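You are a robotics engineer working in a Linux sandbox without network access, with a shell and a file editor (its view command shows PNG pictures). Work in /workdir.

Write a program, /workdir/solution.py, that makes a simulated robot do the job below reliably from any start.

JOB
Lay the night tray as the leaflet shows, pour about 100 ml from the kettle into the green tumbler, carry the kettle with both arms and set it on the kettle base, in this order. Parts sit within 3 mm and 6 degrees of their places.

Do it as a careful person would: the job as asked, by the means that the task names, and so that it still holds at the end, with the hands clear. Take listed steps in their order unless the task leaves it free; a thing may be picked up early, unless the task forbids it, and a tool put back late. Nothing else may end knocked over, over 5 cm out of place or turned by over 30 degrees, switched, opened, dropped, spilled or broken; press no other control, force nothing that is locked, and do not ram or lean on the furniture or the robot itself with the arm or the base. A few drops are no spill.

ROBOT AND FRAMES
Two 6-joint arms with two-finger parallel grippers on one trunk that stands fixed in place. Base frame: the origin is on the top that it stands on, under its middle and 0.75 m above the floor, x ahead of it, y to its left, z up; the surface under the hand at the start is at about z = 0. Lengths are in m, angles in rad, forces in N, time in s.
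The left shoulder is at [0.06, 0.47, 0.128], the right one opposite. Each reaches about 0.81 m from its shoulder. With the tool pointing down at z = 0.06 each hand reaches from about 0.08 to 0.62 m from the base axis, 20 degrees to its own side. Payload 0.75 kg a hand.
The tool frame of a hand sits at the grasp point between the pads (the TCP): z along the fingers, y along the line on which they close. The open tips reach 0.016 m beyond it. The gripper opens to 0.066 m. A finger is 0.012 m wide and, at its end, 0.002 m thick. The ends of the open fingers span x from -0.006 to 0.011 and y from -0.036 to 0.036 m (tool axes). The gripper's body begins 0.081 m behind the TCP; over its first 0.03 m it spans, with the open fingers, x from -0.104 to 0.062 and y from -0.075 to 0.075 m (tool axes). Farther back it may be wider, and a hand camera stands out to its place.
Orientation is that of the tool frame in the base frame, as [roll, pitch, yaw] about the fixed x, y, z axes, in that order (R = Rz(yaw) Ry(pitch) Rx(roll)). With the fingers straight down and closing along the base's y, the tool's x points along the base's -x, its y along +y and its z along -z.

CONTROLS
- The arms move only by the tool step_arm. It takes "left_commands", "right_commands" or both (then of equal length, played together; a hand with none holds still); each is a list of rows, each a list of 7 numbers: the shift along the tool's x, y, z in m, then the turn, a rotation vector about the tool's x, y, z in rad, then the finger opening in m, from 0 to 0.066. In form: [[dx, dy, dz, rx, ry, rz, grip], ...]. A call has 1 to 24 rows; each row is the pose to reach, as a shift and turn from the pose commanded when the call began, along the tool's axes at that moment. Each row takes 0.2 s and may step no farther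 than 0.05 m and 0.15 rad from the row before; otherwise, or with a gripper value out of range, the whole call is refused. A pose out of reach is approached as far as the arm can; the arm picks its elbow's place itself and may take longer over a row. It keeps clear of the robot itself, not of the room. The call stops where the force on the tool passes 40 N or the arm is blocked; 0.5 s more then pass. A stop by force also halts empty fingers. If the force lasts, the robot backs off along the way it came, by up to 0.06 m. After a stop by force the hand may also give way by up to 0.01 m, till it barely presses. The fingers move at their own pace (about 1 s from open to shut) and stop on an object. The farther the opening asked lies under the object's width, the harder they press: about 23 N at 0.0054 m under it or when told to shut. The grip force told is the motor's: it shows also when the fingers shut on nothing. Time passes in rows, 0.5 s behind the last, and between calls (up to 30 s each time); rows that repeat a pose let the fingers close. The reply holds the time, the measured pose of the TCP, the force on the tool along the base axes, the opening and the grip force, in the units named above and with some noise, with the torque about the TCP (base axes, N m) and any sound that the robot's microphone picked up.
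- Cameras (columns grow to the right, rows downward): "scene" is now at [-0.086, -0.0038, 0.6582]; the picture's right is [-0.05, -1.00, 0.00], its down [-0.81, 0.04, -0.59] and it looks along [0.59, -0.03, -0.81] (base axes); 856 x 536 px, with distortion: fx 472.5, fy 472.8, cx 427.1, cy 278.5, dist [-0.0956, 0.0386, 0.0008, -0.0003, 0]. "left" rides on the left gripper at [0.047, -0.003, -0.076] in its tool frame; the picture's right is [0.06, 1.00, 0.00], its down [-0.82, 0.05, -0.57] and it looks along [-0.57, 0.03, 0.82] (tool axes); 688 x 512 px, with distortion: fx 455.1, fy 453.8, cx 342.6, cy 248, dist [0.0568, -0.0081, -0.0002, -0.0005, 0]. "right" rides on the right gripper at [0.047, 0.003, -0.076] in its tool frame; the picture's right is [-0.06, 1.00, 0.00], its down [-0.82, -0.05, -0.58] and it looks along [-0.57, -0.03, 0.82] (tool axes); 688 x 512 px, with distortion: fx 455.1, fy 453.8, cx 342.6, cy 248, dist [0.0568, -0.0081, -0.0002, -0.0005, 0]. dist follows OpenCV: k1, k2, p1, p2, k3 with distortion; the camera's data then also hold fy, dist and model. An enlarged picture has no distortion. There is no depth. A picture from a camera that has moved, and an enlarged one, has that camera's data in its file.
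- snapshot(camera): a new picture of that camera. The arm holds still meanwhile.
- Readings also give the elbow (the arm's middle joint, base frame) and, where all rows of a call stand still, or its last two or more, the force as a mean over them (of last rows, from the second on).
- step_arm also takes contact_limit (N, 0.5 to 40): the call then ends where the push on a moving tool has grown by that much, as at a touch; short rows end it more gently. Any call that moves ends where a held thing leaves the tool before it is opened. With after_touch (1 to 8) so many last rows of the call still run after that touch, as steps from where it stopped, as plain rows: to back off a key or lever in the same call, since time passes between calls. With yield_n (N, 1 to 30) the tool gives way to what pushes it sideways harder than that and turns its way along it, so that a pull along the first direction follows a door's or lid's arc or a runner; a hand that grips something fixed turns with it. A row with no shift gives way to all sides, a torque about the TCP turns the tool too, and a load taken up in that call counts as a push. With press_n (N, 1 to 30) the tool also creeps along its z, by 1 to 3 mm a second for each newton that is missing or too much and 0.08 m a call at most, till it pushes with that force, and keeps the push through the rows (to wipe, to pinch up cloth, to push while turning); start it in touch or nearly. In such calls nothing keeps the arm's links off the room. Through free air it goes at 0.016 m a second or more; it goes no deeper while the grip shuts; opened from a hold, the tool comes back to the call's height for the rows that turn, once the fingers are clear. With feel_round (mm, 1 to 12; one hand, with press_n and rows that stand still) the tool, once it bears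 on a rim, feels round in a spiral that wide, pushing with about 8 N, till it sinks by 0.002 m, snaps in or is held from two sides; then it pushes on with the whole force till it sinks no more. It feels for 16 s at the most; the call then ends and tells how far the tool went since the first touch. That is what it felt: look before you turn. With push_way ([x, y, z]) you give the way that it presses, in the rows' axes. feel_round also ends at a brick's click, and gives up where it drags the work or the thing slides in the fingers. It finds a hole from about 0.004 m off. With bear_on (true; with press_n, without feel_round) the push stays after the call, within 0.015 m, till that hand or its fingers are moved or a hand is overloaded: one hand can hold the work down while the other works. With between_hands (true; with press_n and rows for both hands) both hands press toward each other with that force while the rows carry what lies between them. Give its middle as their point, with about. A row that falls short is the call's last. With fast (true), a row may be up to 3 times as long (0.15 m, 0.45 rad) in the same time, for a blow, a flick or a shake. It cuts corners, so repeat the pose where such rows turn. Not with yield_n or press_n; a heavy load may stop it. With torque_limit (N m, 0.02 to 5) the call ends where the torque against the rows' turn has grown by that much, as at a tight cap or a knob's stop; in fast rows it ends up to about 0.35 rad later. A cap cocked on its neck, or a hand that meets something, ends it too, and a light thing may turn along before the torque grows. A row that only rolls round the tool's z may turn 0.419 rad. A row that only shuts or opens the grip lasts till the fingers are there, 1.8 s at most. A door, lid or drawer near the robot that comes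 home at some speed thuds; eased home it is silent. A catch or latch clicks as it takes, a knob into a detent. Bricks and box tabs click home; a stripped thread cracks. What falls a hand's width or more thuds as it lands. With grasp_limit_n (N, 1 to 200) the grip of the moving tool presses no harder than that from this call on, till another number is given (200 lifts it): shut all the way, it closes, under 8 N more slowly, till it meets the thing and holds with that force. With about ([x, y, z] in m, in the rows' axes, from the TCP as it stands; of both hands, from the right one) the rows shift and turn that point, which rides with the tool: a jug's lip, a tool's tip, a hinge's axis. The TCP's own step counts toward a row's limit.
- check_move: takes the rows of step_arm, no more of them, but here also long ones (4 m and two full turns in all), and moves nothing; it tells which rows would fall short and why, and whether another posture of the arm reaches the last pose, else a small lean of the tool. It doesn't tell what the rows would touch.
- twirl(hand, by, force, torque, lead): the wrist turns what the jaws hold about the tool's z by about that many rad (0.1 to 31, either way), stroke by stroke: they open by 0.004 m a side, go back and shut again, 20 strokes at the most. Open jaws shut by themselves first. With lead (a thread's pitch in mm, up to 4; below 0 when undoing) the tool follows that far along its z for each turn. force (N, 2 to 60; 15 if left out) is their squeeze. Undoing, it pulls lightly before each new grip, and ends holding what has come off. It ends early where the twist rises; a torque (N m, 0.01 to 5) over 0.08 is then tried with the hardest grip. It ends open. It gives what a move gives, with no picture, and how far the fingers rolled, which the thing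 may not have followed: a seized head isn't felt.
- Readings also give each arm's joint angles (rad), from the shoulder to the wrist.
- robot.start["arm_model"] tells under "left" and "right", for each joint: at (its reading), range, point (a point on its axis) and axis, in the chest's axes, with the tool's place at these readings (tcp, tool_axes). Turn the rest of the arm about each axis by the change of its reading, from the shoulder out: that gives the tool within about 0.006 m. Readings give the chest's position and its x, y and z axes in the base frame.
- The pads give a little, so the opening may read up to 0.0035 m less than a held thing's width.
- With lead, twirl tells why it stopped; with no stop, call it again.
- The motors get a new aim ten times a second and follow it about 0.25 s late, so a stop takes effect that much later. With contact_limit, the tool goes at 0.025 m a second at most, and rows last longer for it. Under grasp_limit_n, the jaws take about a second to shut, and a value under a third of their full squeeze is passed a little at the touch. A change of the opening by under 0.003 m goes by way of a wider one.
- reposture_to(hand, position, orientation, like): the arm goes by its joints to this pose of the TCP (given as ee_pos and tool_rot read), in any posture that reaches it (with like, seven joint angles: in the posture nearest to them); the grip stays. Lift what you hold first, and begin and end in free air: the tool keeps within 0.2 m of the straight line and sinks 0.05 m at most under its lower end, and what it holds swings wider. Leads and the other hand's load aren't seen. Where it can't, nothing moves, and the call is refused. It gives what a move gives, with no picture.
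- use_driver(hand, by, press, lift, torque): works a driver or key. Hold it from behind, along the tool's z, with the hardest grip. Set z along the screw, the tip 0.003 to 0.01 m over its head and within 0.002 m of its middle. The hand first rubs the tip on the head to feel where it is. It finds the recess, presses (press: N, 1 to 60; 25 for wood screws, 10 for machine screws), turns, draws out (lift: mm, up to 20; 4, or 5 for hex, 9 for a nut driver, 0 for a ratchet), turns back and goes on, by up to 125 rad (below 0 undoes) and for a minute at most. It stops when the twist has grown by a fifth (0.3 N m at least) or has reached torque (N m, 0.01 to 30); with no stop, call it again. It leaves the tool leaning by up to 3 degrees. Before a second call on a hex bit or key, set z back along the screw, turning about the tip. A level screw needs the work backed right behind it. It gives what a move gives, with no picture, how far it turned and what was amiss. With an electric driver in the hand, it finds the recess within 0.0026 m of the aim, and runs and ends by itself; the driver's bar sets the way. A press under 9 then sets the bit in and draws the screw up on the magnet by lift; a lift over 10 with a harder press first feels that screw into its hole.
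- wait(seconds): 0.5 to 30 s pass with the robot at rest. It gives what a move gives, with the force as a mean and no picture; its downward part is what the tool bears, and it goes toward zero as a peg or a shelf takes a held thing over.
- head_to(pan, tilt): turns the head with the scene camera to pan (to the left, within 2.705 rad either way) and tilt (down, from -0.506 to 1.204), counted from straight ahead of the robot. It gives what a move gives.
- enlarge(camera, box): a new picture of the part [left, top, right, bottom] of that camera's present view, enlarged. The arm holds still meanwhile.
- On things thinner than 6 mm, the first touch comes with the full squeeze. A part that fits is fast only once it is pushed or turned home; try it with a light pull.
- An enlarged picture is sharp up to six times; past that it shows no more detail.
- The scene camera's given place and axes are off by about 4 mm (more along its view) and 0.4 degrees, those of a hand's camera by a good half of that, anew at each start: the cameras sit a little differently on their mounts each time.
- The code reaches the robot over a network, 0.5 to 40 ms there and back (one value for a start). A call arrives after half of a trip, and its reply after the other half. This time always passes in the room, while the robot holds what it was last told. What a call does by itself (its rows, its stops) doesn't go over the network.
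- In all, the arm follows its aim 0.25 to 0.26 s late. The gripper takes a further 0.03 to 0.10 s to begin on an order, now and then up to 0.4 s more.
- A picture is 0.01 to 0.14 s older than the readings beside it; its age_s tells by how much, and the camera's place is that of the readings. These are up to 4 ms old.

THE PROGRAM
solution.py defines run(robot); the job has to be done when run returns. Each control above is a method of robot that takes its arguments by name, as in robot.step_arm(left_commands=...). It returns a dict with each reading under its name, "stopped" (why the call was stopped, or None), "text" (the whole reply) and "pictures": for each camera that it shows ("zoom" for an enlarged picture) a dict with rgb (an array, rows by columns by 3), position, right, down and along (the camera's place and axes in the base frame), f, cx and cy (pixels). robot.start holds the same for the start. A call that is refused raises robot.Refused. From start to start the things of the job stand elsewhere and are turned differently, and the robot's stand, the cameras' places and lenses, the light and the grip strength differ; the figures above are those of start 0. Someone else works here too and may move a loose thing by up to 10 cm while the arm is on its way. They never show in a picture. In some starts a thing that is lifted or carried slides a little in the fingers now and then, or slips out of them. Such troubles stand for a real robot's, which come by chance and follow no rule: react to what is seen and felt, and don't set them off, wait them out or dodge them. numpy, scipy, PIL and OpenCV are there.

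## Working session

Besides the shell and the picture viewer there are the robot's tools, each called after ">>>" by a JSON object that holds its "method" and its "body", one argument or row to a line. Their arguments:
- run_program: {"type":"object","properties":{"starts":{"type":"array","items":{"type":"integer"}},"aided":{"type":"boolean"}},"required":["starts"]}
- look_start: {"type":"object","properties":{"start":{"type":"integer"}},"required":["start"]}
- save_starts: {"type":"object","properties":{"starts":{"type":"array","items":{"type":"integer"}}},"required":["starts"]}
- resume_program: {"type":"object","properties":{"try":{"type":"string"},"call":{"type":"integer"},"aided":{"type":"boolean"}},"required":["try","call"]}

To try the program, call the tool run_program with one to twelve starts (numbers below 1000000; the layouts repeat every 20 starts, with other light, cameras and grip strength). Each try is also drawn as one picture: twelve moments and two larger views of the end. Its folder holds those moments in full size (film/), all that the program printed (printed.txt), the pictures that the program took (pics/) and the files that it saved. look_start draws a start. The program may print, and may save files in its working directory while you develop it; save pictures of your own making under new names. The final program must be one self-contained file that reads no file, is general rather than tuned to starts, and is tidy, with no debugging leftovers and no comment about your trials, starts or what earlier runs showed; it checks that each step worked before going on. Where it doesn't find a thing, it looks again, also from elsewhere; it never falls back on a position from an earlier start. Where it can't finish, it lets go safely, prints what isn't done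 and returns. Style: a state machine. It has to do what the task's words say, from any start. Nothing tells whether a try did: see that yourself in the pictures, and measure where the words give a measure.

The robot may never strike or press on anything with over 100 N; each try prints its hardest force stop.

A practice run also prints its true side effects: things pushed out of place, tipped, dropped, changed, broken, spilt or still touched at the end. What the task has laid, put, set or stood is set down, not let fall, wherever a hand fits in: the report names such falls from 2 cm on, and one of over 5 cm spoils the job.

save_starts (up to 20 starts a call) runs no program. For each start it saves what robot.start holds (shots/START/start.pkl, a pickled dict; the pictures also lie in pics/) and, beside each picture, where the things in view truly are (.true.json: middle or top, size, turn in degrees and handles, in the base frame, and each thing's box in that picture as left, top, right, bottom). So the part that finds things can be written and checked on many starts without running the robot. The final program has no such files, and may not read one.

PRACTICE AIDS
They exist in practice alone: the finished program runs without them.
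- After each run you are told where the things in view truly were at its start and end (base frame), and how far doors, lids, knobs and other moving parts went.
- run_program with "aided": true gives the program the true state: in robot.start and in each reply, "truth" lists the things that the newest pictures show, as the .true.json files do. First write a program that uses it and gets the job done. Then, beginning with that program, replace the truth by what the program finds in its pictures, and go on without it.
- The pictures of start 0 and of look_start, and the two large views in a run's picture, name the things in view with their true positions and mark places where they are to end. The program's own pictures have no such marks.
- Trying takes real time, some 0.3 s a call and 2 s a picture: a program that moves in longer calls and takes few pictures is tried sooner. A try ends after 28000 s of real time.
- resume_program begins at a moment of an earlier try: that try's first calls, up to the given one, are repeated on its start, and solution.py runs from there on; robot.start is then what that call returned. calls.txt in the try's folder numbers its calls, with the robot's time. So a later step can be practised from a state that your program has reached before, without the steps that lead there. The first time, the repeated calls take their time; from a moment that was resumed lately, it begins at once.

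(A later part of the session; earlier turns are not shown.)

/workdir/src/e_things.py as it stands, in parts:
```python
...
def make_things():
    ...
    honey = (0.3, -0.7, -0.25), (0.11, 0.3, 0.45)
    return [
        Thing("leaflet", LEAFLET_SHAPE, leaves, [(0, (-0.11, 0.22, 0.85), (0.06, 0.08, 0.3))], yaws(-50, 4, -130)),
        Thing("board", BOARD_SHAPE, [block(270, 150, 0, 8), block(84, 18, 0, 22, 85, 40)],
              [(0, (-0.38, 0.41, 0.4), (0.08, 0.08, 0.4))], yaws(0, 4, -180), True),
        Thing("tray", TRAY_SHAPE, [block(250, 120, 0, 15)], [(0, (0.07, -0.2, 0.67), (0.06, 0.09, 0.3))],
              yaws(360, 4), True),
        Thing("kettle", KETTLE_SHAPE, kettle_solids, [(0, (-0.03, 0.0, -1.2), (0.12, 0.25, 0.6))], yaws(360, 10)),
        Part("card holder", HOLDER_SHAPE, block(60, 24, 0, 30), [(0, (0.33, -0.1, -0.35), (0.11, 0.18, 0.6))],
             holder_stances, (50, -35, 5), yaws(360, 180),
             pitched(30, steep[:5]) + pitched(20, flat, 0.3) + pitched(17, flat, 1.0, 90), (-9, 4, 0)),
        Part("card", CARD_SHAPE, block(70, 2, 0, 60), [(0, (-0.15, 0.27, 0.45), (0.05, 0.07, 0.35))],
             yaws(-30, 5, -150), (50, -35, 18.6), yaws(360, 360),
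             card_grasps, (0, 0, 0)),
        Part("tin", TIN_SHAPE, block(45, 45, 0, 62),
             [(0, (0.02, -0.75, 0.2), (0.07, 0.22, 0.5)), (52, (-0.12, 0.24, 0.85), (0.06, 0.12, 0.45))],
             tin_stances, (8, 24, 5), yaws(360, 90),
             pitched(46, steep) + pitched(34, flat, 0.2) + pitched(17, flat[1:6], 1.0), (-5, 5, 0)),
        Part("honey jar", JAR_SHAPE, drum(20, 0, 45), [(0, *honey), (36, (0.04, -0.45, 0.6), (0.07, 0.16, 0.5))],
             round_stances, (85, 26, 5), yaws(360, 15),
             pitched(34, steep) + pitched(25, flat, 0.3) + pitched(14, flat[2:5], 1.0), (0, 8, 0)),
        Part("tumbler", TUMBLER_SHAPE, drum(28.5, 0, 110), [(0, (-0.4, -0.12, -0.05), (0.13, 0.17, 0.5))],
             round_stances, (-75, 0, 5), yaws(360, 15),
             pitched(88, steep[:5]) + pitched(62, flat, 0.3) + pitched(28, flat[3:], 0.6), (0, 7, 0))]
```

```bash
cd /workdir; cat src/g_planner.py src/i_kettle.py src/j_water.py; cat dev/build.sh
```

```text
# ---------------------------------------------------------------------------------- planning

BACK_OFF, LIFT = 0.055, 0.04
STAGE_COST, EASY = 1.5, 3.0
ROLLS = np.array([0, -12, 12, -24, 24]) * DEG  # a part that is pinched this much askew rights itself
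# The sides and the back of the desk hold the room's own things; hands and arms keep out of there.
CLUTTER = [Solid(mm(150, -900, 0), mm(700, -360, 81)), Solid(mm(450, -900, 0), mm(700, -570, 215)),
           Solid(mm(310, 250, 0), mm(700, 900, 102)), Solid(mm(310, 350, 0), mm(700, 900, 210)),
           Solid(mm(620, -900, 0), mm(900, 900, 900))]
FREE_DESK = np.array([(x, y, 0) for x in np.arange(0.1, 0.41, 0.025) for y in np.arange(-0.28, 0.21, 0.025)])
DETOURS = np.array([(aside, inward, up) for up in (0, 0.03, 0.07, 0.12, 0.19, 0.28)
                    for aside, inward in ((0, 0), (0, 0.06), (0, 0.13), (0.07, 0.02), (-0.07, 0.02))][1:])

MEETING_POSES = shift([(x, y, 0.1) for x in (0.25, 0.32) for y in (-0.08, 0, 0.08)]) @ spin(Z, -math.pi / 2)

Move = collections.namedtuple("Move", "cost arm start grasp roll goal is_final")


def hand_down(arm, x, side, z, pitch=0):
    return arm.solve(frame(np.array([x, -side * arm.sign, z]), -Z, Y) @ spin(Y, pitch * DEG))[0]


def parked(arm):
    return hand_down(arm, 0.22, 0.38, 0.33)


class Planner:
    """Chooses grasps and ways that keep clear of all that is known to be there."""

    def __init__(self, rig, things):
        self.rig, self.things = rig, things

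    def obstacles(self, arm=None, leave_out=()):
        solids = [solid for thing in self.things if thing not in leave_out for solid in thing.solids()]
        return solids + TRUNK + [solid for other in self.rig.arms if arm and other is not arm for solid in other.solids()]

    def route(self, arm, goal, held=None):
        """Postures that lead to a goal by the joints: straight if that is free, else by way of others."""
        tips = finger_points(arm.width)
        if held:
            tips = np.vstack([tips, placed(inverse(arm.tool()) @ held.pose, held.points)])
        solids = self.obstacles(arm, [held]) + CLUTTER[-1:]
        nodes = [arm.aim, goal, parked(arm)]
        for tool in arm.tool(np.array(nodes[:2])):
            inward = frame(np.zeros(3), Z, (origin(arm.shoulder) - origin(tool)) * [1, 1, 0])
            q, room = arm.solve(shift(turned(inward, DETOURS)) @ tool)
            nodes += list(q[room > 0])
        nodes = np.array(nodes)
        tcps, gaps = origin(arm.tool(nodes)), arm.gaps(nodes, tips, solids, CLUTTER)
        lengths = np.abs(nodes[:, None] - nodes).max(-1) + 3 * norm(tcps[:, None] - tcps) + 0.15

        @functools.cache
        def least_gap(a, b):
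            share = np.linspace(0, 1, 2 + int(lengths[a, b] / 0.06))[:, None]
            return arm.gaps(nodes[a] + share * (nodes[b] - nodes[a]), tips, solids, CLUTTER).min()

        for margin in (0.045, 0.025, 0.012, 0.005):
            needs = np.minimum(margin, np.r_[gaps[:2] - 0.003, np.full(len(nodes) - 2, margin)])
            open_legs = lengths * np.outer(gaps > needs, gaps > needs)
            for _ in range(250):
                onward = dijkstra(open_legs, indices=1, return_predecessors=True)[1]
                if onward[0] < 0:
                    break
                way = [0]
                while way[-1] != 1:
                    way.append(onward[way[-1]])
                legs = sorted(zip(way, way[1:]), key=lambda leg: gaps[list(leg)].min())
                closed = next(((a, b) for a, b in legs if least_gap(a, b) < min(needs[a], needs[b])), None)
                if not closed:
                    return nodes[way[1:]]
                open_legs[closed] = open_legs[closed[::-1]] = 0
        raise Trouble(f"no free way for the {arm.side} arm")

    @staticmethod
    def costs(arm, part, poses, grasps, solids, rolls=(0.0,)):
        """How awkward it is to take or leave a part with each grasp, as [pose or roll, turn, grasp]."""
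        tools = np.array(poses)[:, None, None] @ part.turns[:, None] @ grasps @ spin(X, rolls)[:, None, None]
        costs = np.full(tools.shape[:3], np.inf)
        chosen = (tools[..., 2, 2] < -0.2) & (np.abs(tools[..., 2, 1]) < (0.45 if len(poses) == 1 else 0.1))
        tools = tools[chosen]
        q, room = arm.solve(np.array([tools, tools @ shift(-0.4 * BACK_OFF * Z), tools @ shift(-BACK_OFF * Z),
                                      shift(LIFT * Z) @ tools]))
        room = np.minimum(room.min(0), 0.6 - np.abs(q - q[0]).max((0, 2)))
        chosen[chosen], tools, q, room = room > 0, tools[room > 0], q[:, room > 0], room[room > 0]
        if len(tools):
            tips = np.array([finger_points(opening) for opening in part.opening(grasps)])[chosen.nonzero()[2]]
            gaps = arm.gaps(q, tips, solids, CLUTTER).min(0)
            cost = (0.06 / (room + 0.05) + 0.004 / gaps + 2.5 * (1 + tools[:, 2, 2]) + 4 * tools[:, 2, 1] ** 2
                    + 0.03 * q[0, :, 5] ** 2 + 0.4 * (clearance(placed(tools, tips), CLUTTER) < 0))
            costs[chosen] = np.where(gaps > 0.0015, cost, np.inf)
        return costs

    @staticmethod
    def stages(part, solids):
        """Poses on free spots of the desk where a part can be left and taken anew."""
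        gaps = np.minimum(clearance(FREE_DESK[:, None] + 0.004 * Z, solids + CLUTTER) - part.shape.size, 0.05)
        spots = []
        while len(spots) < 8 and gaps.max() > 0.012:
            spots.append(FREE_DESK[(gaps - 0.1 * norm(FREE_DESK - [0.25, 0, 0])).argmax()])
            gaps[norm(FREE_DESK - spots[-1]) < 0.08] = -1
        stances = yaws(360 / len(part.turns), 30)
        if lean(part.pose) > 45 * DEG:
            stances = np.concatenate([stances, combined(yaws(360, 45), [spin(X, math.pi / 2)])])
        return [pose for spot in spots for pose in part.resting(spot, stances)]

    def next_move(self, part, seat, others):
        """The part and its next move; or, if others hem it in, one of them and its move out of the way."""
        move = self.move(part, seat)
        crowds = (crowd for count in (1, 2, 3) for crowd in itertools.combinations(others, count))
        for crowd in () if move else crowds:
            if self.move(part, seat, leave_out=crowd):
                moves = [(other, self.move(other, None)) for other in crowd]
                if any(move for _, move in moves):
                    return min((pair for pair in moves if pair[1]), key=lambda pair: pair[1].cost)
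        return part, move

    def move(self, part, seat, held=None, leave_out=()):
        """The next move toward a part's seat (with no seat: out of the way), or None.

        held is (arm, grasp) once the part is in a hand."""
        solids = {arm: self.obstacles(arm, [part, *leave_out]) for arm in self.rig.arms}
        seats = [] if seat is None else [seat]
        move = self.best_move(part, seats, [], held, solids)
        if (not move or move.cost > EASY) and part.can_stand:
            move = self.best_move(part, seats, self.stages(part, self.obstacles(None, [part])), held, solids)
        elif seats and not move:
            move = self.pass_on(part, seat, held, solids)
        return move

    def pass_on(self, card, seat, held, solids):
        """The move by which one hand brings the card to where the other can take it over, or None."""
        plans = []
        for giver, pose in itertools.product(held[:1] if held else self.rig.arms, MEETING_POSES):
            by_near_end = card.only(giver.sign * card.grasps[:, 0, 3] > 0.01, card.pose)
            giving = self.best_move(by_near_end, [], [pose], held, {giver: solids[giver]})
            taking = giving and self.take_over(card, pose, seat, giver, giving.grasp)
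            if taking:
                plans.append(giving._replace(cost=giving.cost + STAGE_COST + taking.cost))
        return min(plans, key=lambda move: move.cost, default=None)

    def take_over(self, card, pose, seat, giver, hold):
        """The other hand's move from the card's free end to its seat, or None."""
        hand = np.vstack([finger_points(0.02), HAND_POINTS])
        is_free = clearance(placed(inverse(hold) @ card.grasps, hand), SHUT_HAND) > 0.01
        if not is_free.any():
            return None
        solids = {self.rig.other(giver): self.obstacles(None, [card])}
        return self.best_move(card.only(is_free, pose), [seat], [], None, solids)

    def best_move(self, part, seats, stages, held, solids):
        """The first move of the cheapest way to a seat; solids holds the obstacles for each arm that may help."""
        goals, best = seats + stages, None
        if not goals:
            return None
        tables = {arm: self.costs(arm, part, goals, part.grasps, solids[arm]) for arm in solids}
        table = np.hstack([costs.min(1) + part.grasp_costs / 2 for costs in tables.values()])
        to_come = np.r_[np.zeros(len(seats)), np.full(len(stages), np.inf if seats else 0.0)]
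        for _ in range(2):
            to_come = np.minimum(to_come, STAGE_COST + (table + (table + to_come[:, None]).min(0)).min(1))
        for arm in held[:1] if held else solids:
            if held:
                grasps, taking, to_come = held[1][None], np.zeros((1, 1, 1)), np.minimum(to_come, 50)
                leaving = self.costs(arm, part, goals, grasps, solids[arm])
            else:
                grasps, leaving, rolls = part.grasps, tables[arm], ROLLS if part.can_stand else ROLLS[:1]
                taking = self.costs(arm, part, [part.pose], grasps, solids[arm], rolls)
                taking += part.grasp_costs + 14 * rolls[:, None, None] ** 2
            total = taking.min((0, 1)) + leaving + to_come[:, None, None]
            goal, turn, chosen = np.unravel_index(total.argmin(), total.shape)
            roll, first_turn = np.unravel_index(taking[..., chosen].argmin(), taking.shape[:2])
            if total.min() < (best.cost if best else np.inf):
                best = Move(total.min(), arm, part.pose @ part.turns[first_turn], grasps[chosen], spin(X, ROLLS[roll]),
                            goals[goal] @ part.turns[turn], goal < len(seats))
        return best

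# ---------------------------------------------------------------------------------- carrying the kettle

KETTLE_MIDDLE, KETTLE_WEIGHT, RIM = mm(3, 0, 80), 10.5, mm(0, 0, 110)
KETTLE_POINTS = np.vstack([circle(24) * np.interp(z, *np.array(KETTLE_WALL).T[1::-1]) * MM + z * MM * Z
                           for z in np.linspace(15, 189, 10)] + [SPOUT, mm(-66, 0, 162), mm(0, 0, 15), mm(122, 0, 60)])
# Places on the handle, and the way that it runs there. The left hand takes the top, the right one the lower part.
HANDLE_PLACES = {"left": [(mm(73, 0, 189), X)],
                 "right": [(mm(118, 0, 100), unit(mm(-12, 0, -99))), (mm(113, 0, 80), unit(mm(-33, 0, -94)))]}
# For each hand: swings about the handle and pitches (degrees), and the share of the tilt that its pads let pass.
GRIP_CHOICES = {"left": (range(-10, 11, 10), range(-30, 1, 5), np.arange(0, 0.7, 0.15)),
                "right": (range(-40, 41, 10), range(-50, 11, 10), np.arange(0.15, 1.0, 0.15))}
# The handle tends to slide along the left fingers, so they reach well past it.
OVERREACH = {"left": shift(0.018 * Z), "right": np.eye(4)}
MOST_TORQUE = 16.0  # that a shoulder can still lift
STRIDES = mm(14, 16, 28, 50, 40, 50)  # how far each joint goes in a row

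# A stage of the course is the kettle's tilt in degrees; the stages below 0 lift it straight off its base.
ON_BASE, LIFTED, READY, LAST_POUR = -10, 0, 40, 84
STAGES = np.r_[2 * ON_BASE, LIFTED:LAST_POUR + 1:4]


class Course:
    """The kettle's way from its base until it pours into a tumbler, as low as the things on the desk allow."""

    def __init__(self, rest, rim, turn, solids):
        self.turn = turn
        share = np.clip(STAGES / READY, 0, 1)
        share -= 0.1 * np.sin(2 * math.pi * share)
        facing = spin(Z, turn * share) @ turning(rest)
        poses = facing @ spin(Y, -np.maximum(STAGES, 0) * DEG)
        poured = shift(rim + 0.008 * facing[:, :3, 0]) @ poses @ shift(-SPOUT)
        start, ready = placed(rest, KETTLE_MIDDLE), placed(poured[STAGES == READY][0], KETTLE_MIDDLE)
        carried = shift(start + share[:, None] * (ready - start) * [1, 1, 0]) @ poses @ shift(-KETTLE_MIDDLE)
        poses = np.where(STAGES[:, None, None] < READY, carried, poured)
        rises = np.arange(0.022, 0.2, 0.004)
        points = placed(shift(rises[:, None, None] * Z) @ poses, KETTLE_POINTS)
        is_free = (clearance(points, solids, most=0.03) > 0.02) & (points[..., 2].min(-1) > 0.03)
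        heights = poses[:, 2, 3] + np.where(is_free, 0, rises[:, None]).max(0) + 0.004
        heights = np.maximum(heights, poses[:, 2, 3] + rises[0])
        middles = heights + turned(poses, KETTLE_MIDDLE)[:, 2]
        is_carried = STAGES <= READY
        eased = (middles[is_carried] - 0.005 * np.abs(STAGES[:, None] - STAGES[is_carried])).max(1)
        poses[2:, 2, 3] = (heights + np.maximum(eased - middles, 0))[2:]
        poses[:2] = shift([-0.025 * Z, 0.025 * Z]) @ rest
        self.knots = poses @ shift(KETTLE_MIDDLE)

    def pose(self, stage):
        place = np.asarray(np.interp(stage, STAGES, np.arange(len(STAGES))))
        k = np.minimum(place.astype(int), len(STAGES) - 2)
        way = untwist(inverse(self.knots[k]) @ self.knots[k + 1])
        return self.knots[k] @ twist((place - k)[..., None] * way) @ shift(-KETTLE_MIDDLE)


def pivoted(grip, pivot, stage):
    """A hand's pose on the kettle. The pads let the handle pivot, so the hand need not tilt all the way."""
    return grip @ spin(Y, pivot * np.maximum(stage, 0) * DEG)


def hand_loads(kettle, upper, lower):
    """What the kettle puts on two points of its handle."""
    span, weight = turned(kettle, lower - upper), -KETTLE_WEIGHT * Z
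    moment = np.cross(turned(kettle, KETTLE_MIDDLE - upper), weight)
    on_lower = (np.cross(moment, span) + 0.5 * dot(weight, span)[..., None] * span) / dot(span, span)[..., None]
    return weight - on_lower, on_lower


def handle_grips(side, kettle):
    """The grips that a hand can have without touching more than the handle: poses, pivots and costs."""
    rows = []
    for (point, along), swing, pitch, pivot, flip in itertools.product(HANDLE_PLACES[side], *GRIP_CHOICES[side], (0, 1)):
        across = turned(spin(along, swing * DEG), Y)
        pose = frame(point, np.cross(across, along), across) @ spin(Y, pitch * DEG) @ spin(Z, math.pi * flip)
        cost = 0.8 * pivot + (swing / 35) ** 2 + (side == "left") * (pitch / 30) ** 2 + 10 * point[2]
        rows.append((pose, -pivot if flip else pivot, cost))
    poses, pivots, costs = map(np.array, zip(*rows))
    held = pivoted(poses, pivots, np.array([[0], [READY], [LAST_POUR]])) @ OVERREACH[side]
    is_clear = ((clearance(placed(held, finger_points(0.045)), kettle.body[:-2]) > -0.003)
                & (clearance(placed(held, HAND_POINTS), kettle.body) > 0.008)).all(0)
    return poses[is_clear], pivots[is_clear], costs[is_clear]


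def best_grips(arm, grips, course, load, solids, sight):
    """The few grips with which an arm follows a course best, as (cost, pose, pivot, tool poses)."""
    poses, pivots, costs = grips
    stages = np.r_[ON_BASE, ON_BASE, STAGES[2::2]]
    tools = course.pose(stages) @ pivoted(poses[:, None], pivots[:, None], stages)
    tools[:, 0] = tools[:, 0] @ shift(-0.045 * Z)
    tools[:, 1:] = tools[:, 1:] @ OVERREACH[arm.side]
    q, room = arm.solve(tools)
    room = np.minimum(room.min(1), 0.8 - np.abs(np.diff(q, axis=1)).max((1, 2)))
    chosen = np.flatnonzero(room > 0)
    torques = arm.torques(q[chosen], load(course.pose(stages)))[..., 1]
    spare = MOST_TORQUE - torques[:, stages > READY].max(1)
    costs = costs[chosen] + 0.06 / (room[chosen] + 0.03) + 5 * np.exp(-1.2 * spare) + 0.5 * torques[:, 1]
    found = []
    for cost, k in sorted(zip(costs[spare > 0], chosen[spare > 0]))[:40]:
        gap = arm.gaps(q[k], finger_points(OPEN), solids).min()
        view = arm.gaps(q[k, stages > 60], finger_points(OPEN), [sight]).min()
        if gap > 0.008 and view > 0:
            found.append((cost + 0.015 / gap - 60 * min(view, 0.015), poses[k], pivots[k], tools[k]))
    return sorted(found, key=lambda grip: grip[0])[:8]


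def plan_pour(rig, kettle, rest, tumbler, solids, eye):
    """The best course from the kettle's rest, and pair of grips, that leave the head a view of the water."""
    rim, water = placed(tumbler.pose, RIM), placed(tumbler.pose, RIM / 2)
    sight = drum(12, 30, 400).at(frame(water, eye - water, Y))
    grips, plans = [handle_grips(arm.side, kettle) for arm in rig.arms], []
    upper, lower = HANDLE_PLACES["left"][0][0], HANDLE_PLACES["right"][-1][0]
    for turn in np.arange(-30, 61, 10) * DEG:
        course = Course(rest, rim, turn, solids)
        view = clearance(placed(course.pose(np.arange(64, LAST_POUR, 6)), KETTLE_POINTS), [sight], most=0.02).min()
        if view < 0 or clearance(placed(course.pose(np.arange(2, LAST_POUR, 2)), KETTLE_POINTS), solids).min() < 0.012:
            continue
        lefts, rights = (best_grips(arm, grips[k], course, lambda poses: hand_loads(poses, upper, lower)[k], solids, sight)
                         for k, arm in enumerate(rig.arms))
        for left, right in itertools.product(lefts, rights):
            apart = clearance(placed(inverse(left[3]) @ right[3], np.vstack([finger_points(OPEN), HAND_POINTS])), HAND_HULL)
            if apart.min() > 0.012:
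                plans.append((left[0] + right[0] - 40 * view + 0.3 * abs(turn), course, left[1:3], right[1:3]))
    if not plans:
        raise Trouble("no way to pour with both hands")
    return min(plans, key=lambda plan: plan[0])[1:]


class Carrier:
    """Moves the kettle along its course with both hands, and keeps the soft arms from sagging under it."""

    def __init__(self, rig, course, *grips):
        self.rig, self.course = rig, course
        self.grips, self.pivots = map(np.array, zip(*grips))
        self.offsets = np.zeros((2, 3))
        self.stage = LIFTED
        self.astray = np.eye(4)  # leads from the course to the kettle, until that has been brought onto it

    def pose(self, stage):
        return self.astray @ self.course.pose(stage)

    def holds(self, stage):
        return self.pose(stage) @ pivoted(self.grips, self.pivots, stage)

    def hands(self):
        """The points where the fingers hold the handle."""
        return np.array([origin(arm.tool() @ inverse(OVERREACH[arm.side])) for arm in self.rig.arms])

    def postures(self, stage):
        holds = shift(self.offsets) @ self.holds(stage)
        return np.array([arm.solve(hold @ OVERREACH[arm.side])[0] for arm, hold in zip(self.rig.arms, holds)])

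    def free_arms(self):
        return [arm for arm in self.rig.arms if arm.grip > 0 or not 0.02 < arm.width < 0.05]

    def move(self, stage, share=1.0, gain=0.6):
        """Goes to a stage, bearing this share of the weight, and learns from where the hands come to rest."""
        count = 1 + int((np.abs(self.postures(stage) - self.postures(self.stage)) / STRIDES).max())
        path = np.array([self.postures(step) for step in np.linspace(self.stage, stage, count + 1)[1:]])
        for arm, load in zip(self.rig.arms, hand_loads(self.pose(stage), *origin(self.grips))):
            arm.load = share * load
        self.stage = stage
        self.rig.play(dict(zip(self.rig.arms, np.swapaxes(path, 0, 1))))
        if self.free_arms():
            raise Trouble("a hand has lost the kettle")
        self.offsets = (self.offsets + gain * self.misses()).clip(-0.02, 0.02)

    def travel(self, stage):
        for step in np.linspace(self.stage, stage, 2 + int(abs(stage - self.stage) / 5))[1:]:
            self.move(step)

    def find_stage(self):
        """After a stop: takes the stage that is nearest to where the hands are."""
        self.astray = np.eye(4)
        self.stage = min(range(ON_BASE, LAST_POUR), key=lambda stage: norm(origin(self.holds(stage)) - self.hands()).sum())

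    def swings(self):
        """The poses that the kettle may have swung to about the one hand that still holds it."""
        k = self.rig.arms.index(self.rig.other(*self.free_arms()))
        turns = combined(combined(yaws(31, 10, -30), spin(X, np.array([-10, 0, 10]) * DEG)),
                         spin(Y, -np.arange(0, 100, 6) * DEG))
        facing = turning(levelled(self.pose(min(self.stage, READY))))
        return shift(self.hands()[k]) @ facing @ turns @ shift(-origin(self.grips[k]))

    def meet(self, kettle):
        """Takes the kettle to be at this pose, beside the nearest stage of the course."""
        stages = np.arange(LIFTED, LAST_POUR)
        ways = placed(self.course.pose(stages), KETTLE_POINTS) - placed(kettle, KETTLE_POINTS)
        self.stage = stages[norm(ways[..., :2]).mean(1).argmin()]
        self.astray = kettle @ inverse(self.course.pose(self.stage))

    def take_up(self, kettle):
        """Takes over the weight of the kettle where it stands or hangs, lifts it and brings it onto the course."""
        self.meet(kettle)
        self.grips[:, :3, 3] = placed(inverse(kettle), self.hands())
        self.offsets = np.zeros((2, 3))
        goal, lifts = self.course.pose(self.stage), shift(np.outer(mm(2.5, 6, 12.5, 20, 25), Z)) @ kettle
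        count = 1 + int(norm(placed(goal, KETTLE_POINTS) - placed(lifts[-1], KETTLE_POINTS)).max() / 0.012)
        for k, pose in enumerate([*lifts, *between(lifts[-1], goal, count)]):
            self.astray = pose @ inverse(goal)
            self.move(self.stage, min(0.4 * (k + 1), 1), 0.4)

    def misses(self):
        """How far each hand is from its place, without the part that only stretches the handle."""
        wanted = origin(self.holds(self.stage))
        misses = wanted - self.hands()
        along = unit(wanted[1] - wanted[0])
        return misses - np.outer([-0.5, 0.5], along * ((misses[1] - misses[0]) @ along))

    def felt(self):
        """The kettle's pose as the hands tell it."""
        wanted = origin(self.holds(self.stage))
        hands = wanted - self.misses()
        swing = np.cross(unit(wanted[1] - wanted[0]), unit(hands[1] - hands[0]))
        return shift(hands.mean(0)) @ spin(swing) @ shift(-wanted.mean(0)) @ self.pose(self.stage)

    def correct(self, seen):
        """Moves the grips to where the kettle has slid in them, and turns them as it takes to right it."""
        places = placed(inverse(seen) @ self.felt(), origin(self.grips))
        self.grips = inverse(seen) @ self.pose(self.stage) @ self.grips
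        self.grips[:, :3, 3] = places

# ---------------------------------------------------------------------------------- the water

WANTED_ML, LEAST_ML = 100, 88
FLOOR, BORE = 0.01, ([0, 0.11], [0.0232, 0.0266])  # inside the tumbler: its floor, and radius by height
LEVELS = np.arange(-45, 95) * MM  # the first water shows at the near side of the floor, as if it were lower
NO_WATER = LEVELS[0]


def millilitres(level):
    return max(0.0, math.pi * np.interp((FLOOR + level) / 2, *BORE) ** 2 * (level - FLOOR) * 1e6)


class Gauge:
    """Reads the water's level from the head: water makes the green tumbler bluer, up to its surface's far edge."""

    def __init__(self, eyes, overview, tumbler, kettle, level):
        self.eyes, self.overview, self.tumbler, self.kettle = eyes, overview, tumbler, kettle
        angles = heading(origin(tumbler.pose) - origin(overview.pose)) + np.linspace(-45, 45, 41) * DEG
        arc = np.stack([np.cos(angles), np.sin(angles), 0 * angles], -1)
        self.points = origin(tumbler.pose) + np.interp(LEVELS, *BORE)[:, None, None] * arc + LEVELS[:, None, None] * Z
        self.level_before, self.before = level, None

    def blueness(self):
        """A new picture's blueness on the far wall, as [level, place]; NaN where the wall is hidden."""
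        view = self.eyes.zoom(self.overview, self.tumbler.middle(), 0.07)
        view.hide(placed(self.kettle.pose, KETTLE_POINTS))
        pixels = view.project(self.points)
        _, green, blue = np.moveaxis(np.log(view.sample(pixels, 2.0) + 4), -1, 0)
        return np.where(view.in_sight(pixels.reshape(-1, 2)).reshape(green.shape), blue - green, np.nan)

    @staticmethod
    def shows_flow(first, second):
        """Whether two pictures with the kettle at rest differ as only running water makes them."""
        change = np.abs(second - first)[np.isfinite(second - first)]
        if change.size < 0.3 * first.size:
            raise Trouble("the tumbler is out of the head's sight")
        return (change > max(0.085, 16 * np.quantile(change, 0.25))).sum() > 15

    def level(self, blueness):
        """The height up to which most of the wall has become bluer; the narrow stream is left out."""
        wet = np.nan_to_num(np.clip((blueness - self.before) / 0.06, 0, 1) - 0.45, nan=-0.05)
        wet = median_filter(wet, (1, 11)).mean(1)
        above = LEVELS >= self.level_before
        return LEVELS[above][np.cumsum(wet[above]).argmax()]
#!/bin/bash
# build.sh           -> final program
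# build.sh trace [state.pkl] [extra.py] -> with logging (and resuming from a saved state)
cd /workdir
cat src/*.py > solution.py
if [ "$1" = trace ]; then
  cat dev/trace.py >> solution.py
  [ -n "$2" ] && echo "RESUME = '$(realpath $2)'" >> solution.py
  [ -n "$3" ] && cat $3 >> solution.py
fi
python -c "compile(open('solution.py').read(),'s','exec')"
```

```bash
cd /workdir; cat dev/trace.py; cat src/d_vision.py; grep -h "find" runs/016_start*/trace.txt | head -60
```

```text
# ======== development wrapper (not part of the final program)
import pickle, time, traceback, os, io, sys
np.set_printoptions(precision=1, suppress=True, linewidth=200)
RESUME = None
class Proxy:
    def __init__(s, robot): s.robot, s.n, s.start, s.Refused, s.clock, s.truth, s.calls = robot, 0, robot.start, robot.Refused, 0, None, []
    def __getattr__(s, name):
        def call(**kw):
            s.n += 1
            try: r = getattr(s.robot, name)(**kw)
            except s.robot.Refused as e:
                note(f'   REFUSED {name} {e}'); raise
            s.clock = r.get('clock', s.clock); s.truth = r.get('truth', s.truth)
            s.calls.append((s.n, name, kw, {k: v for k, v in r.items() if k != 'pictures'},
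                            {a.side: dict(aim=a.aim.copy(), trim=a.trim.copy(), way=a.way.copy(), load=a.load.copy(), told=a.told.copy()) for a in TR['job'].rig.arms} if 'job' in TR else None))
            if r.get('stopped'): note(f"   STOP {r['stopped']}")
            if r.get('sound') or 'thud' in r.get('text', ''): note('   SOUND ' + str(r.get('sound') or r['text'][-200:]))
            return r
        return call
TR = {}
def note(*a):
    with open('trace.txt', 'a') as f: print(f"{TR['px'].n:4d}", *a, file=f)
class Pk(pickle.Pickler):
    def persistent_id(s, o):
        if isinstance(o, Proxy): return ('robot',)
        if isinstance(o, type) and globals().get(o.__name__) is o and o.__module__ == Job.__module__: return ('class', o.__name__)
        if isinstance(o, Shape): return ('class', next(k for k, v in globals().items() if v is o))
        if isinstance(o, View):
            return ('view', o.file, {k: v for k, v in o.__dict__.items() if k not in ('rgb', 'blurs', 'hidden', 'robot')}, np.packbits(o.hidden), np.packbits(o.robot))
        if isinstance(o, dict) and 'pictures' in o: return ('dict', {k: v for k, v in o.items() if k != 'pictures'})
class Unpk(pickle.Unpickler):
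    robot = None
    def persistent_load(s, p):
        if p[0] == 'robot': return s.robot
        if p[0] == 'class': return globals()[p[1]]
        if p[0] == 'dict': return p[1]
        v = View.__new__(View); v.__dict__.update(p[2]); v.blurs = {}
        v.rgb = cv2.imread(p[1])[:, :, ::-1].astype(np.float32); h, w = v.rgb.shape[:2]
        v.hidden, v.robot = (np.unpackbits(m)[:h * w].reshape(h, w).copy() for m in p[3:])
        return v
def dump(o, name):
    os.makedirs('st', exist_ok=True)
    with open(f'st/{name}.pkl', 'wb') as f: Pk(f).dump(o)
def undump(path, robot=None):
    u = Unpk(open(path, 'rb')); u.robot = robot; return u.load()
def overlay(tag, thing, found, views):
    os.makedirs('ov', exist_ok=True); ims = []
    for k, view in enumerate(views):
        im = np.clip(view.rgb[:, :, ::-1] * min(2.5, 130 / view.rgb.mean()), 0, 255).astype(np.uint8).copy()
        im[view.hidden > 0] = im[view.hidden > 0] * 0.75 + np.uint8([40, 0, 40])
        for u in view.outline(thing.shape, shift(found.state[6 + 3 * k:9 + 3 * k]) @ found.pose)[1]:
            if abs(u).max() < 1e4: cv2.circle(im, (int(u[0] * 16), int(u[1] * 16)), 20, (0, 255, 0), -1, cv2.LINE_AA, 4)
        ims.append(im[:512])
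    im = np.hstack(ims); cv2.putText(im, f"{TR['px'].n} {tag} {thing.name} q{found.quality:.2f}", (4, 26), 0, .9, (0, 255, 255), 2)
    cv2.imwrite(f"ov/{TR['px'].n:04d}_{tag}_{thing.name.split()[-1]}.jpg", im)
def off(a, b):
    w = untwist(inverse(a) @ b); return f'{w[:3] * 1e3}mm {w[3:] / DEG}deg'
def install():
    look = Eyes.look
    def look2(s, arm=None, box=None):
        v = look(s, arm, box)
        os.makedirs('vw', exist_ok=True); v.file = os.path.abspath(f"vw/{TR['px'].n:04d}.png")
        cv2.imwrite(v.file, v.rgb[:, :, ::-1].astype(np.uint8), [cv2.IMWRITE_PNG_COMPRESSION, 1]); v.truth = TR['px'].truth; return v
    Eyes.look = look2
    depth = [0]
    def spy(name, get):
        f = getattr(Eyes, name)
        def g(s, thing, *a, **k):
            before = thing.pose; top = not depth[0]
            if top and name != 'confirm': dump((s, thing, a, k), f"f{TR['px'].n:04d}_{name}_{thing.name.split()[-1]}")
            depth[0] += 1
            try: m = f(s, thing, *a, **k)
            finally: depth[0] -= 1
            if name == 'match': TR['q'] = m.quality
            if top and name == 'confirm':
                if not m and before is not None: note(f'   not confirmed: {thing.name} q{TR["q"]:.2f}')
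            elif top:
                note(f"   {name} {thing.name} q{m.quality:.2f} w{m.worth:.2f} seen{m.seen * 1e3:.0f}", off(before, m.pose) if before is not None else (placed(m.pose, thing.shape.middle) * 1e3, f'lean{lean(m.pose) / DEG:.0f}'))
                overlay(name[6:] or name, thing, m, m.views)
            return m
        setattr(Eyes, name, g)
    for name in ('match', 'match_near', 'measure', 'match_from_afar', 'match_before_hand', 'match_held', 'confirm', 'match_seated', 'match_resting'):
        if name == 'match_near':
            def quiet(s, *a, f=Eyes.match_near, **k):
                depth[0] += 1
                try: return f(s, *a, **k)
                finally: depth[0] -= 1
            Eyes.match_near = quiet
        else: spy(name, None)
    settle = Rig.settle
    def settle2(s, arm, tool, *a, **k):
        n = TR['px'].n; r = settle(s, arm, tool, *a, **k); note(f"   settle {TR['px'].n - n} calls", (origin(arm.tool()) - origin(tool)) * 1e3, untwist(arm.tool() @ inverse(tool))[3:] / DEG); return r
    Rig.settle = settle2
    grip = Rig.set_grip
    def grip2(s, arms, *a, **k):
        r = grip(s, arms, *a, **k); note('   grip', a, [f"{x.width * 1e3:.1f} {s.reply[x.side + '_gripper_force']}N" for x in arms]); return r
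    Rig.set_grip = grip2
    cmove = Carrier.move
    def cmove2(s, stage, *a, **k):
        n = TR['px'].n; r = cmove(s, stage, *a, **k); rep = s.rig.reply
        tr = [(o['centre'], o['yaw'], o['tilt']) for o in TR['px'].truth or [] if o['name'] == 'kettle']
        note(f"   carry {stage:.1f} felt{lean(s.felt()) / DEG:.1f} t{rep['clock']:.1f} miss", (s.misses() * 1e3).ravel().round(0), 'off', (s.offsets * 1e3).ravel().round(0), 'w', [round(x.width * 1e3, 1) for x in s.rig.arms],
             'F', np.r_[rep['left_contact_force'], rep['right_contact_force']].round(0), tr or ''); return r
    Carrier.move = cmove2
    flow, level, blue = Gauge.shows_flow, Gauge.level, Gauge.blueness
    def flow2(a, b):
        c = np.abs(a - b)[np.isfinite(a - b)]; r = flow(a, b)
        note(f"   flow {r} seen{c.size / a.size:.2f} q25 {np.quantile(c, .25):.4f} n", [int((c > t).sum()) for t in (.04, .06, .08, .12)]); return r
    def level2(s, b):
        r = level(s, b); note(f"   level {r * 1e3:.0f} {millilitres(r):.0f}ml t{TR['px'].clock:.1f}"); return r
    def blue2(s):
        b = blue(s); os.makedirs('bl', exist_ok=True); np.save(f"bl/{TR['px'].n:04d}.npy", b.astype(np.float16)); return b
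    Gauge.shows_flow, Gauge.level, Gauge.blueness = staticmethod(flow2), level2, blue2
    plan = plan_pour
    def plan2(*a):
        r = plan(*a); note(f'   pour turn{r[0].turn / DEG:.0f}', [(g[:3, 3] * 1e3, g[:3, 2] * 10, round(p, 2)) for g, p in r[1:]]); return r
    globals()['plan_pour'] = plan2
    move = Planner.move
    def move2(s, part, *a, **k):
        m = move(s, part, *a, **k)
        note(f'   plan {part.name}', m and f"{m.arm.side} cost{m.cost:.1f} final{int(m.is_final)} lean{180 - lean(m.start @ m.grasp) / DEG:.0f}>{180 - lean(m.goal @ m.grasp) / DEG:.0f} h{m.grasp[2, 3] * 1e3:.0f} roll{untwist(m.roll)[3] / DEG:.0f} from{origin(m.start) * 1e3} to{origin(m.goal) * 1e3}"); return m
    Planner.move = move2
    for state in State:
        if state is State.DONE: continue
        def wrapped(s, f=getattr(Job, state.name.lower()), state=state):
            px = TR['px']; dump((state.name, s), f's{px.n:04d}_{state.name.lower()}')
            note(f"{state.name} {s.part.name if s.part else ''} clock{px.clock:.0f} real{time.time() - TR['t0']:.0f} cpu{time.process_time():.0f}")
            try: return f(s)
            except Trouble as e:
                note('   TROUBLE', e); raise
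        setattr(Job, state.name.lower(), wrapped)
def run(robot):
    TR.update(px=Proxy(robot), t0=time.time()); install(); px = TR['px']
    try:
        if RESUME:
            name, job = undump(RESUME, px); px.n = int(os.path.basename(RESUME)[1:5]); job.state = State[name]
            if 'patch' in globals(): patch(job)
        else: job = Job(px)
        TR['job'] = job
        job.run()
    except Exception:
        note(traceback.format_exc()); print(traceback.format_exc()[-700:])
    finally:
        pickle.dump(px.calls, open('calls.pkl', 'wb')); note(f"END clock{px.clock:.0f} real{time.time() - TR['t0']:.0f} cpu{time.process_time():.0f}")
# ---------------------------------------------------------------------------------- pictures

class View:
    """A picture, the pose of its camera, and the parts of it that the robot or anything else hides."""

    def __init__(self, picture, arm=None):
        self.rgb = np.asarray(picture["rgb"], np.float32)
        self.focal = np.array([picture["f"], picture.get("fy", picture["f"])])
        self.centre = np.array([picture["cx"], picture["cy"]])
        self.lens = np.array(picture.get("dist", np.zeros(5)), float)
        self.pose = camera_pose(picture)
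        self.arm = arm
        self.slack = 0.0  # how far the camera may be from where it is thought to be
        self.hidden = self.robot = np.zeros(self.rgb.shape[:2], np.uint8)
        self.blurs = {}
        self.desk_tint = np.zeros(3)

    def project(self, points):
        local = placed(inverse(self.pose), points)
        x, y = (local[..., k] / np.maximum(local[..., 2], 0.005) for k in (0, 1))
        k1, k2, p1, p2, k3 = self.lens
        r = np.minimum(x * x + y * y, 2.0)
        swell = 1 + r * (k1 + r * (k2 + r * k3))
        return np.stack([x * swell + 2 * p1 * x * y + p2 * (r + 2 * x * x),
                         y * swell + 2 * p2 * x * y + p1 * (r + 2 * y * y)], -1) * self.focal + self.centre

    def rays(self, pixels):
        plain = ((np.asarray(pixels, float) - self.centre) / self.focal).reshape(-1, 1, 2)
        plain = cv2.undistortPoints(plain, np.eye(3), self.lens)[:, 0]
        return turned(self.pose, np.c_[plain, np.ones(len(plain))])

    def on_level(self, pixels, z):
        rays, eye = self.rays(pixels), origin(self.pose)
        return eye + rays * (z - eye[2]) / np.minimum(rays[:, 2:], -0.01)

    def grain(self, points):
        """The width of a pixel at these points."""
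        return placed(inverse(self.pose), points)[..., 2] / self.focal[0]

    def cover(self, points, margin=0.0, mask=None):
        """Marks in a mask what lies behind the convex hull of the points."""
        mask = np.zeros_like(self.robot) if mask is None else mask
        points = points[self.grain(points) * self.focal[0] > 0.008]
        if len(points) > 2:
            hull = cv2.convexHull(self.project(points).clip(-4000, 4000).astype(np.int32))
            cv2.fillConvexPoly(mask, hull, 1)
            cv2.polylines(mask, [hull], True, 1, int(np.clip(2 * margin / self.grain(points).max(), 1, 200)))
        return mask

    def hide(self, points, margin=0.002):
        self.cover(points, margin, self.hidden)

    def in_sight(self, pixels):
        u, v = np.rint(pixels).astype(int).T
        height, width = self.hidden.shape
        inside = (u > 2) & (u < width - 3) & (v > 2) & (v < height - 3)
        return inside & (self.hidden[v.clip(0, height - 1), u.clip(0, width - 1)] == 0)

    def sample(self, pixels, blur):
        blur = round(2 * blur) / 2
        if blur not in self.blurs:
            self.blurs[blur] = cv2.GaussianBlur(self.rgb, (0, 0), blur)
        pixels = pixels.astype(np.float32)
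        return cv2.remap(self.blurs[blur], pixels[..., 0], pixels[..., 1], cv2.INTER_LINEAR,
                         borderMode=cv2.BORDER_REPLICATE)

    def tints(self, pixels):
        red, green, blue = np.moveaxis(np.log(self.sample(pixels, 1.0) + 4), -1, 0)
        return np.stack([red - green, blue - green, green], -1) - self.desk_tint

    def outline(self, shape, pose):
        """The shape's edge points that face the camera: places, pixels, normals in the picture, lengths."""
        chosen = shape.shown(placed(inverse(pose), origin(self.pose)))
        points = placed(pose, shape.points[chosen])
        pixels = self.project(points)
        along = (self.project(points + 1e-4 * turned(pose, shape.ways[chosen])) - pixels) / 1e-4
        lengths = shape.lengths[chosen] * np.minimum(norm(along) * self.grain(points), 1)
        return points, pixels, unit(along[:, ::-1] * [-1, 1]), lengths

    def steps(self, pixels, normals, reach):
        """The three clearest steps in colour across each pixel: how far off they are, and how clear (0 to 1)."""
        stride = max(0.5, reach / 16)
        offsets = np.arange(-18, 19) * stride
        across = pixels[:, None] + normals[:, None] * offsets[:, None]
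        beside = (normals[:, ::-1] * [-1, 1])[:, None] * max(1.5, 2 * stride)
        colours = sum(self.sample(across + k * beside, max(0.8, 0.8 * stride)) for k in (-1, 0, 1)) / 3
        rise = norm(colours[:, 2:] - colours[:, :-2]) / (2 * math.sqrt(stride))
        before, here, after = rise[:, :-2], rise[:, 1:-1], rise[:, 2:]
        peaks = np.where((here > before) & (here >= after), here, 0)
        exact = offsets[2:-2] + 0.5 * stride * (before - after) / np.minimum(before - 2 * here + after, -1e-6)
        clear = peaks / (colours[:, 2:-2].mean(-1) + 25)
        best = np.argsort(-clear, 1)[:, :3]
        clear = np.take_along_axis(clear, best, 1)
        return np.take_along_axis(exact, best, 1), clear ** 2 / (clear ** 2 + 0.02 ** 2 + (0.3 * clear[:, :1]) ** 2)


class Match:
    """A shape's pose, fitted to its edges in one view or more.

    spread says how far (m, rad) the pose may lie from the guess, about the shape's middle and along the
    axes. Edge points under the floor are left out. The first of the reaches is how far edges are sought.
    The state holds the shift and turn from the guess, and a shift for each view."""

    def __init__(self, shape, guess, views, spread, reaches, floor, axes, state=None):
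        self.shape, self.views, self.floor = shape, views, floor
        self.state = np.zeros(6 + 3 * len(views)) if state is None else state
        self.pose = about(placed(guess, shape.middle), twist(self.state[:6])) @ guess
        spreads = np.r_[np.broadcast_to(spread[0], 3), np.broadcast_to(spread[1], 3),
                        np.repeat([view.slack + 1e-6 for view in views], 3)]
        self.prior = np.diag(spreads ** -2.0)
        basis = np.kron(np.eye(2), axes[:3, :3])
        self.prior[:6, :6] = basis @ self.prior[:6, :6] @ basis.T
        self.quality = self.worth = self.seen = 0.0
        self.information = np.zeros((6, 6))
        for reach in reaches:
            sightings = [self.sight(k, reach) for k in range(len(views))]
            sightings = [sighting for sighting in sightings if sighting]
            if not sightings:
                break
            self.improve(*map(np.concatenate, zip(*sightings)), reach)

    def merit(self):
        return self.quality - 0.004 * self.state @ self.prior @ self.state

    def jolted(self, random):
        """A state near this one, from which to fit anew."""
        return self.state + 0.6 * np.linalg.solve(np.linalg.cholesky(self.prior).T, random.normal(size=len(self.state)))

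    def pose_in(self, k):
        """The pose as view k has it."""
        return shift(self.state[6 + 3 * k:9 + 3 * k]) @ self.pose

    def anchor_views(self):
        """Moves the cameras so that all views agree on the shape's place."""
        for view, offset in zip(self.views, self.state[6:].reshape(-1, 3)):
            view.pose, view.slack = shift(-offset) @ view.pose, min(view.slack, 0.0004)

    def sight(self, k, reach):
        """How each edge point in view k moves with the state, and where edges lie across it (m)."""
        view, pose = self.views[k], self.pose_in(k)
        outline = view.outline(self.shape, pose)
        keep = view.in_sight(outline[1]) & (outline[0][:, 2] > self.floor) & (view.grain(outline[0]) > 0)
        if keep.sum() < 8:
            return None
        points, pixels, normals, lengths = (values[keep] for values in outline)
        grain = view.grain(points)
        offsets, clear = view.steps(pixels, normals, reach / np.median(grain))
        pull = np.stack([dot(view.project(points + 1e-4 * axis) - pixels, normals) for axis in (X, Y, Z)], -1)
        pull *= grain[:, None] / 1e-4
        slopes = np.zeros((len(points), len(self.state)))
        slopes[:, :3] = slopes[:, 6 + 3 * k:9 + 3 * k] = pull
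        slopes[:, 3:6] = np.cross(points - placed(pose, self.shape.middle), pull)
        return slopes, offsets * grain[:, None], clear, lengths, np.hypot(0.45 * grain, 0.0002)

    def improve(self, slopes, offsets, clear, lengths, noise, reach):
        change = np.zeros(len(self.state))
        for width in np.geomspace(0.6 * reach, 0.2 * reach, 7):
            width = np.maximum(width, 1.5 * noise)
            votes = clear / (1 + ((offsets - (slopes @ change)[:, None]) / width[:, None]) ** 2) ** 2
            best = np.arange(len(votes)), votes.argmax(1)
            weights = votes[best] * lengths / 0.006 / np.maximum(noise, 0.3 * width) ** 2
            normal = slopes.T @ (slopes * weights[:, None])
            change = np.linalg.solve(normal + self.prior, slopes.T @ (weights * offsets[best]) - self.prior @ self.state)
        self.state += change
        self.pose = about(placed(self.pose, self.shape.middle), twist(change[:6])) @ self.pose
        self.information = normal[:6, :6]
        misses = (offsets - (slopes @ change)[:, None]) / (2.5 * noise[:, None])
        self.seen = lengths.sum()
        self.quality = (clear * np.exp(-misses ** 2)).max(1) @ lengths / max(self.seen, 2.5 * self.shape.size)


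def search(view, shape, poses, reach, floor=-1.0):
    """Slides each pose at its height to where its edges fit the picture best; gives the poses, best first."""
    grain = float(view.grain(placed(poses[0], shape.middle)))
    scale = min(1.0, grain / max(0.0012, shape.size / 45))
    small = cv2.resize(view.rgb, None, fx=scale, fy=scale, interpolation=cv2.INTER_AREA)
    small = cv2.GaussianBlur(np.log(small + 25), (0, 0), 0.7)
    du, dv = (cv2.Sobel(small, -1, *order, scale=0.125) for order in ((1, 0), (0, 1)))
    hidden = cv2.resize(view.hidden, small.shape[1::-1], interpolation=cv2.INTER_NEAREST) > 0
    whole, maps = (du ** 2 + dv ** 2).sum(-1), []
    for angle in np.arange(8) * math.pi / 8:
        part = ((du * math.cos(angle) + dv * math.sin(angle)) ** 2).sum(-1)
        clear = (part / (whole + 0.03 ** 2)) ** 2
        clear = cv2.GaussianBlur(clear, (0, 0), 1.0) - 0.5 * cv2.blur(clear, (15, 15))
        maps.append(np.where(hidden, 0.1, clear))
    span = math.ceil(reach * scale / grain)
    padded = np.pad(np.array(maps, np.float32), [(0, 0)] + 2 * [(2 * span + 1, 2 * span + 1)], constant_values=0.1)
    windows = np.lib.stride_tricks.sliding_window_view(padded, (2 * span + 1, 2 * span + 1), (1, 2))
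    found = []
    for pose in poses:
        points, pixels, normals, lengths = view.outline(shape, pose)
        u, v = (np.rint((pixels + 0.5) * scale - 0.5).astype(int) + span + 1).clip(0, np.array(windows.shape[2:0:-1]) - 1).T
        lengths = lengths * (points[:, 2] > floor)
        scores = np.tensordot(lengths / (lengths.sum() + 1e-9), windows[np.rint(heading(normals) * 8 / math.pi).astype(int) % 8, v, u], 1)
        slide = (np.array(np.unravel_index(scores.argmax(), scores.shape))[::-1] - span) / scale
        middle = placed(pose, shape.middle)
        found.append((scores.max(), shift(view.on_level(view.project(middle) + slide, middle[2])[0] - middle) @ pose))
    return [pose for _, pose in sorted(found, key=lambda pair: -pair[0])]
```

```bash
cd /workdir; grep -h " measure .* q" runs/016_start*/trace.txt runs/015_start*/trace.txt | awk '{print $3,$4,$5,$6,$7}' | sed 's/card holder/holder/; s/honey jar/jar/' | awk '{print $1,$2,$3}' | sort | awk '{a[$1]=a[$1]" "$2"/"$3} END{for(k in a) print k":"a[k]}' | cut -c1-1500; grep -h " measure " runs/018*/trace.txt | head -20
```

```text
tumbler: q0.47/w0.37 q0.50/w0.43 q0.70/w0.39 q0.72/w0.54 q0.73/w0.42 q0.74/w0.42 q0.74/w0.61 q0.75/w0.58 q0.76/w0.46 q0.76/w0.64 q0.77/w0.36 q0.78/w0.48 q0.78/w0.51 q0.79/w0.52 q0.80/w0.43 q0.80/w0.44 q0.80/w0.48 q0.81/w0.40 q0.81/w0.51 q0.82/w0.47
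jar: q0.68/w0.37 q0.74/w0.39 q0.74/w0.44 q0.74/w0.45 q0.74/w0.56 q0.75/w0.39 q0.75/w0.54 q0.75/w0.56 q0.75/w0.57 q0.75/w0.65 q0.75/w0.66 q0.77/w0.53 q0.77/w0.57 q0.77/w0.60 q0.77/w0.64 q0.78/w0.52 q0.78/w0.56 q0.79/w0.57
tin: q0.18/w0.11 q0.51/w0.15 q0.55/w0.21 q0.55/w0.37 q0.62/w0.55 q0.67/w0.54 q0.67/w0.68 q0.72/w0.65 q0.75/w0.59 q0.76/w0.64 q0.76/w0.68 q0.76/w0.69 q0.76/w0.70 q0.77/w0.67 q0.78/w0.51 q0.80/w0.53 q0.82/w0.77 q0.82/w0.80 q0.82/w0.89 q0.83/w0.80 q0.83/w0.83 q0.84/w0.82
kettle: q0.47/w0.32 q0.47/w0.33 q0.48/w0.32 q0.49/w0.34 q0.50/w0.35 q0.50/w0.35 q0.50/w0.37 q0.51/w0.34 q0.51/w0.35 q0.51/w0.35 q0.51/w0.36 q0.51/w0.36 q0.51/w0.36 q0.52/w0.36 q0.52/w0.36 q0.52/w0.36 q0.53/w0.35 q0.53/w0.37 q0.54/w0.36
board: q0.56/w0.50 q0.57/w0.58 q0.58/w0.53 q0.58/w0.54 q0.65/w0.71 q0.67/w0.66 q0.68/w0.66 q0.68/w0.69 q0.69/w0.71 q0.70/w0.77 q0.71/w0.68 q0.71/w0.75 q0.72/w0.69 q0.72/w0.75 q0.72/w0.82 q0.73/w0.76 q0.74/w0.79 q0.74/w0.80
leaflet: q0.74/w0.73 q0.75/w0.73 q0.76/w0.74 q0.76/w0.74 q0.78/w0.75 q0.78/w0.77 q0.79/w0.74 q0.79/w0.77 q0.79/w0.78 q0.79/w0.79 q0.80/w0.79 q0.81/w0.80 q0.83/w0.80 q0.86/w0.86 q0.86/w0.86 q0.87/w0.86 q0.87/w0.87 q0.87/w0.87
holder: q0.78/w0.69 q0.79/w0.51 q0.79/w0.52 q0.80/w0.46 q0.80/w0.52 q0.80/w0.58 q0.81/w0.48 q0.81/w0.56 q0.81/w0.57 q0.82/w0.56 q0.82/w0.56 q0.82/w0.57 q0.82/w0.58 q0.82/w0.59 q0.83/w0.44 q0.83/w0.45 q0.84/w0.40 q0.84/w0.46 q0.84/w0.54 q0.85/w0.46 q0.85/w0.50
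tray: q0.08/w0.05 q0.08/w0.05 q0.16/w0.06 q0.20/w0.06 q0.20/w0.10 q0.20/w0.10 q0.31/w0.26 q0.31/w0.29 q0.75/w0.61 q0.77/w0.74 q0.78/w0.76 q0.78/w0.76 q0.79/w0.76 q0.79/w0.76 q0.79/w0.81 q0.80/w0.77 q0.81/w0.77 q0.81/w0.81 q0.82/w0.85 q0.82/w0.89 q0.83/w0.81 q0.83/w0.84 q0.83/w0.85 q0.83/w0.91 q0.84/w0.85 q0.84/w0.86 q0.84/w0.87
 597    measure card q0.42 w0.13 seen575 (array([198.7,  99.9,  53.1]), 'lean14')
 598    measure card q0.36 w0.26 seen257 (array([ 18.2, -23.5,  31.1]), 'lean7')
 599    measure card q0.29 w0.12 seen622 (array([ 318.2, -453.2,   30.6]), 'lean3')
 600    measure card q0.47 w0.17 seen330 (array([ 238.1, -462. ,   32.7]), 'lean5')
 602    measure tin q0.77 w0.40 seen281 (array([283.7, 180.1,  40.9]), 'lean89')
 618    measure card holder q0.54 w0.20 seen321 (array([204.8, 109.3,  36. ]), 'lean64')
 619    measure card holder q0.81 w0.49 seen395 (array([180. ,  98.2,  22.1]), 'lean104')
 623    measure card q0.33 w0.14 seen576 (array([ 268.9, -484.2,   32.2]), 'lean4')
 624    measure card q0.27 w0.13 seen670 (array([ 309.1, -472.6,   30.2]), 'lean3')
 625    measure card q0.35 w0.26 seen270 (array([ 12.3, -26.4,  31.4]), 'lean7')
 626    measure card q0.42 w0.13 seen388 (array([181.2, 159.6,  31.1]), 'lean13')
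```

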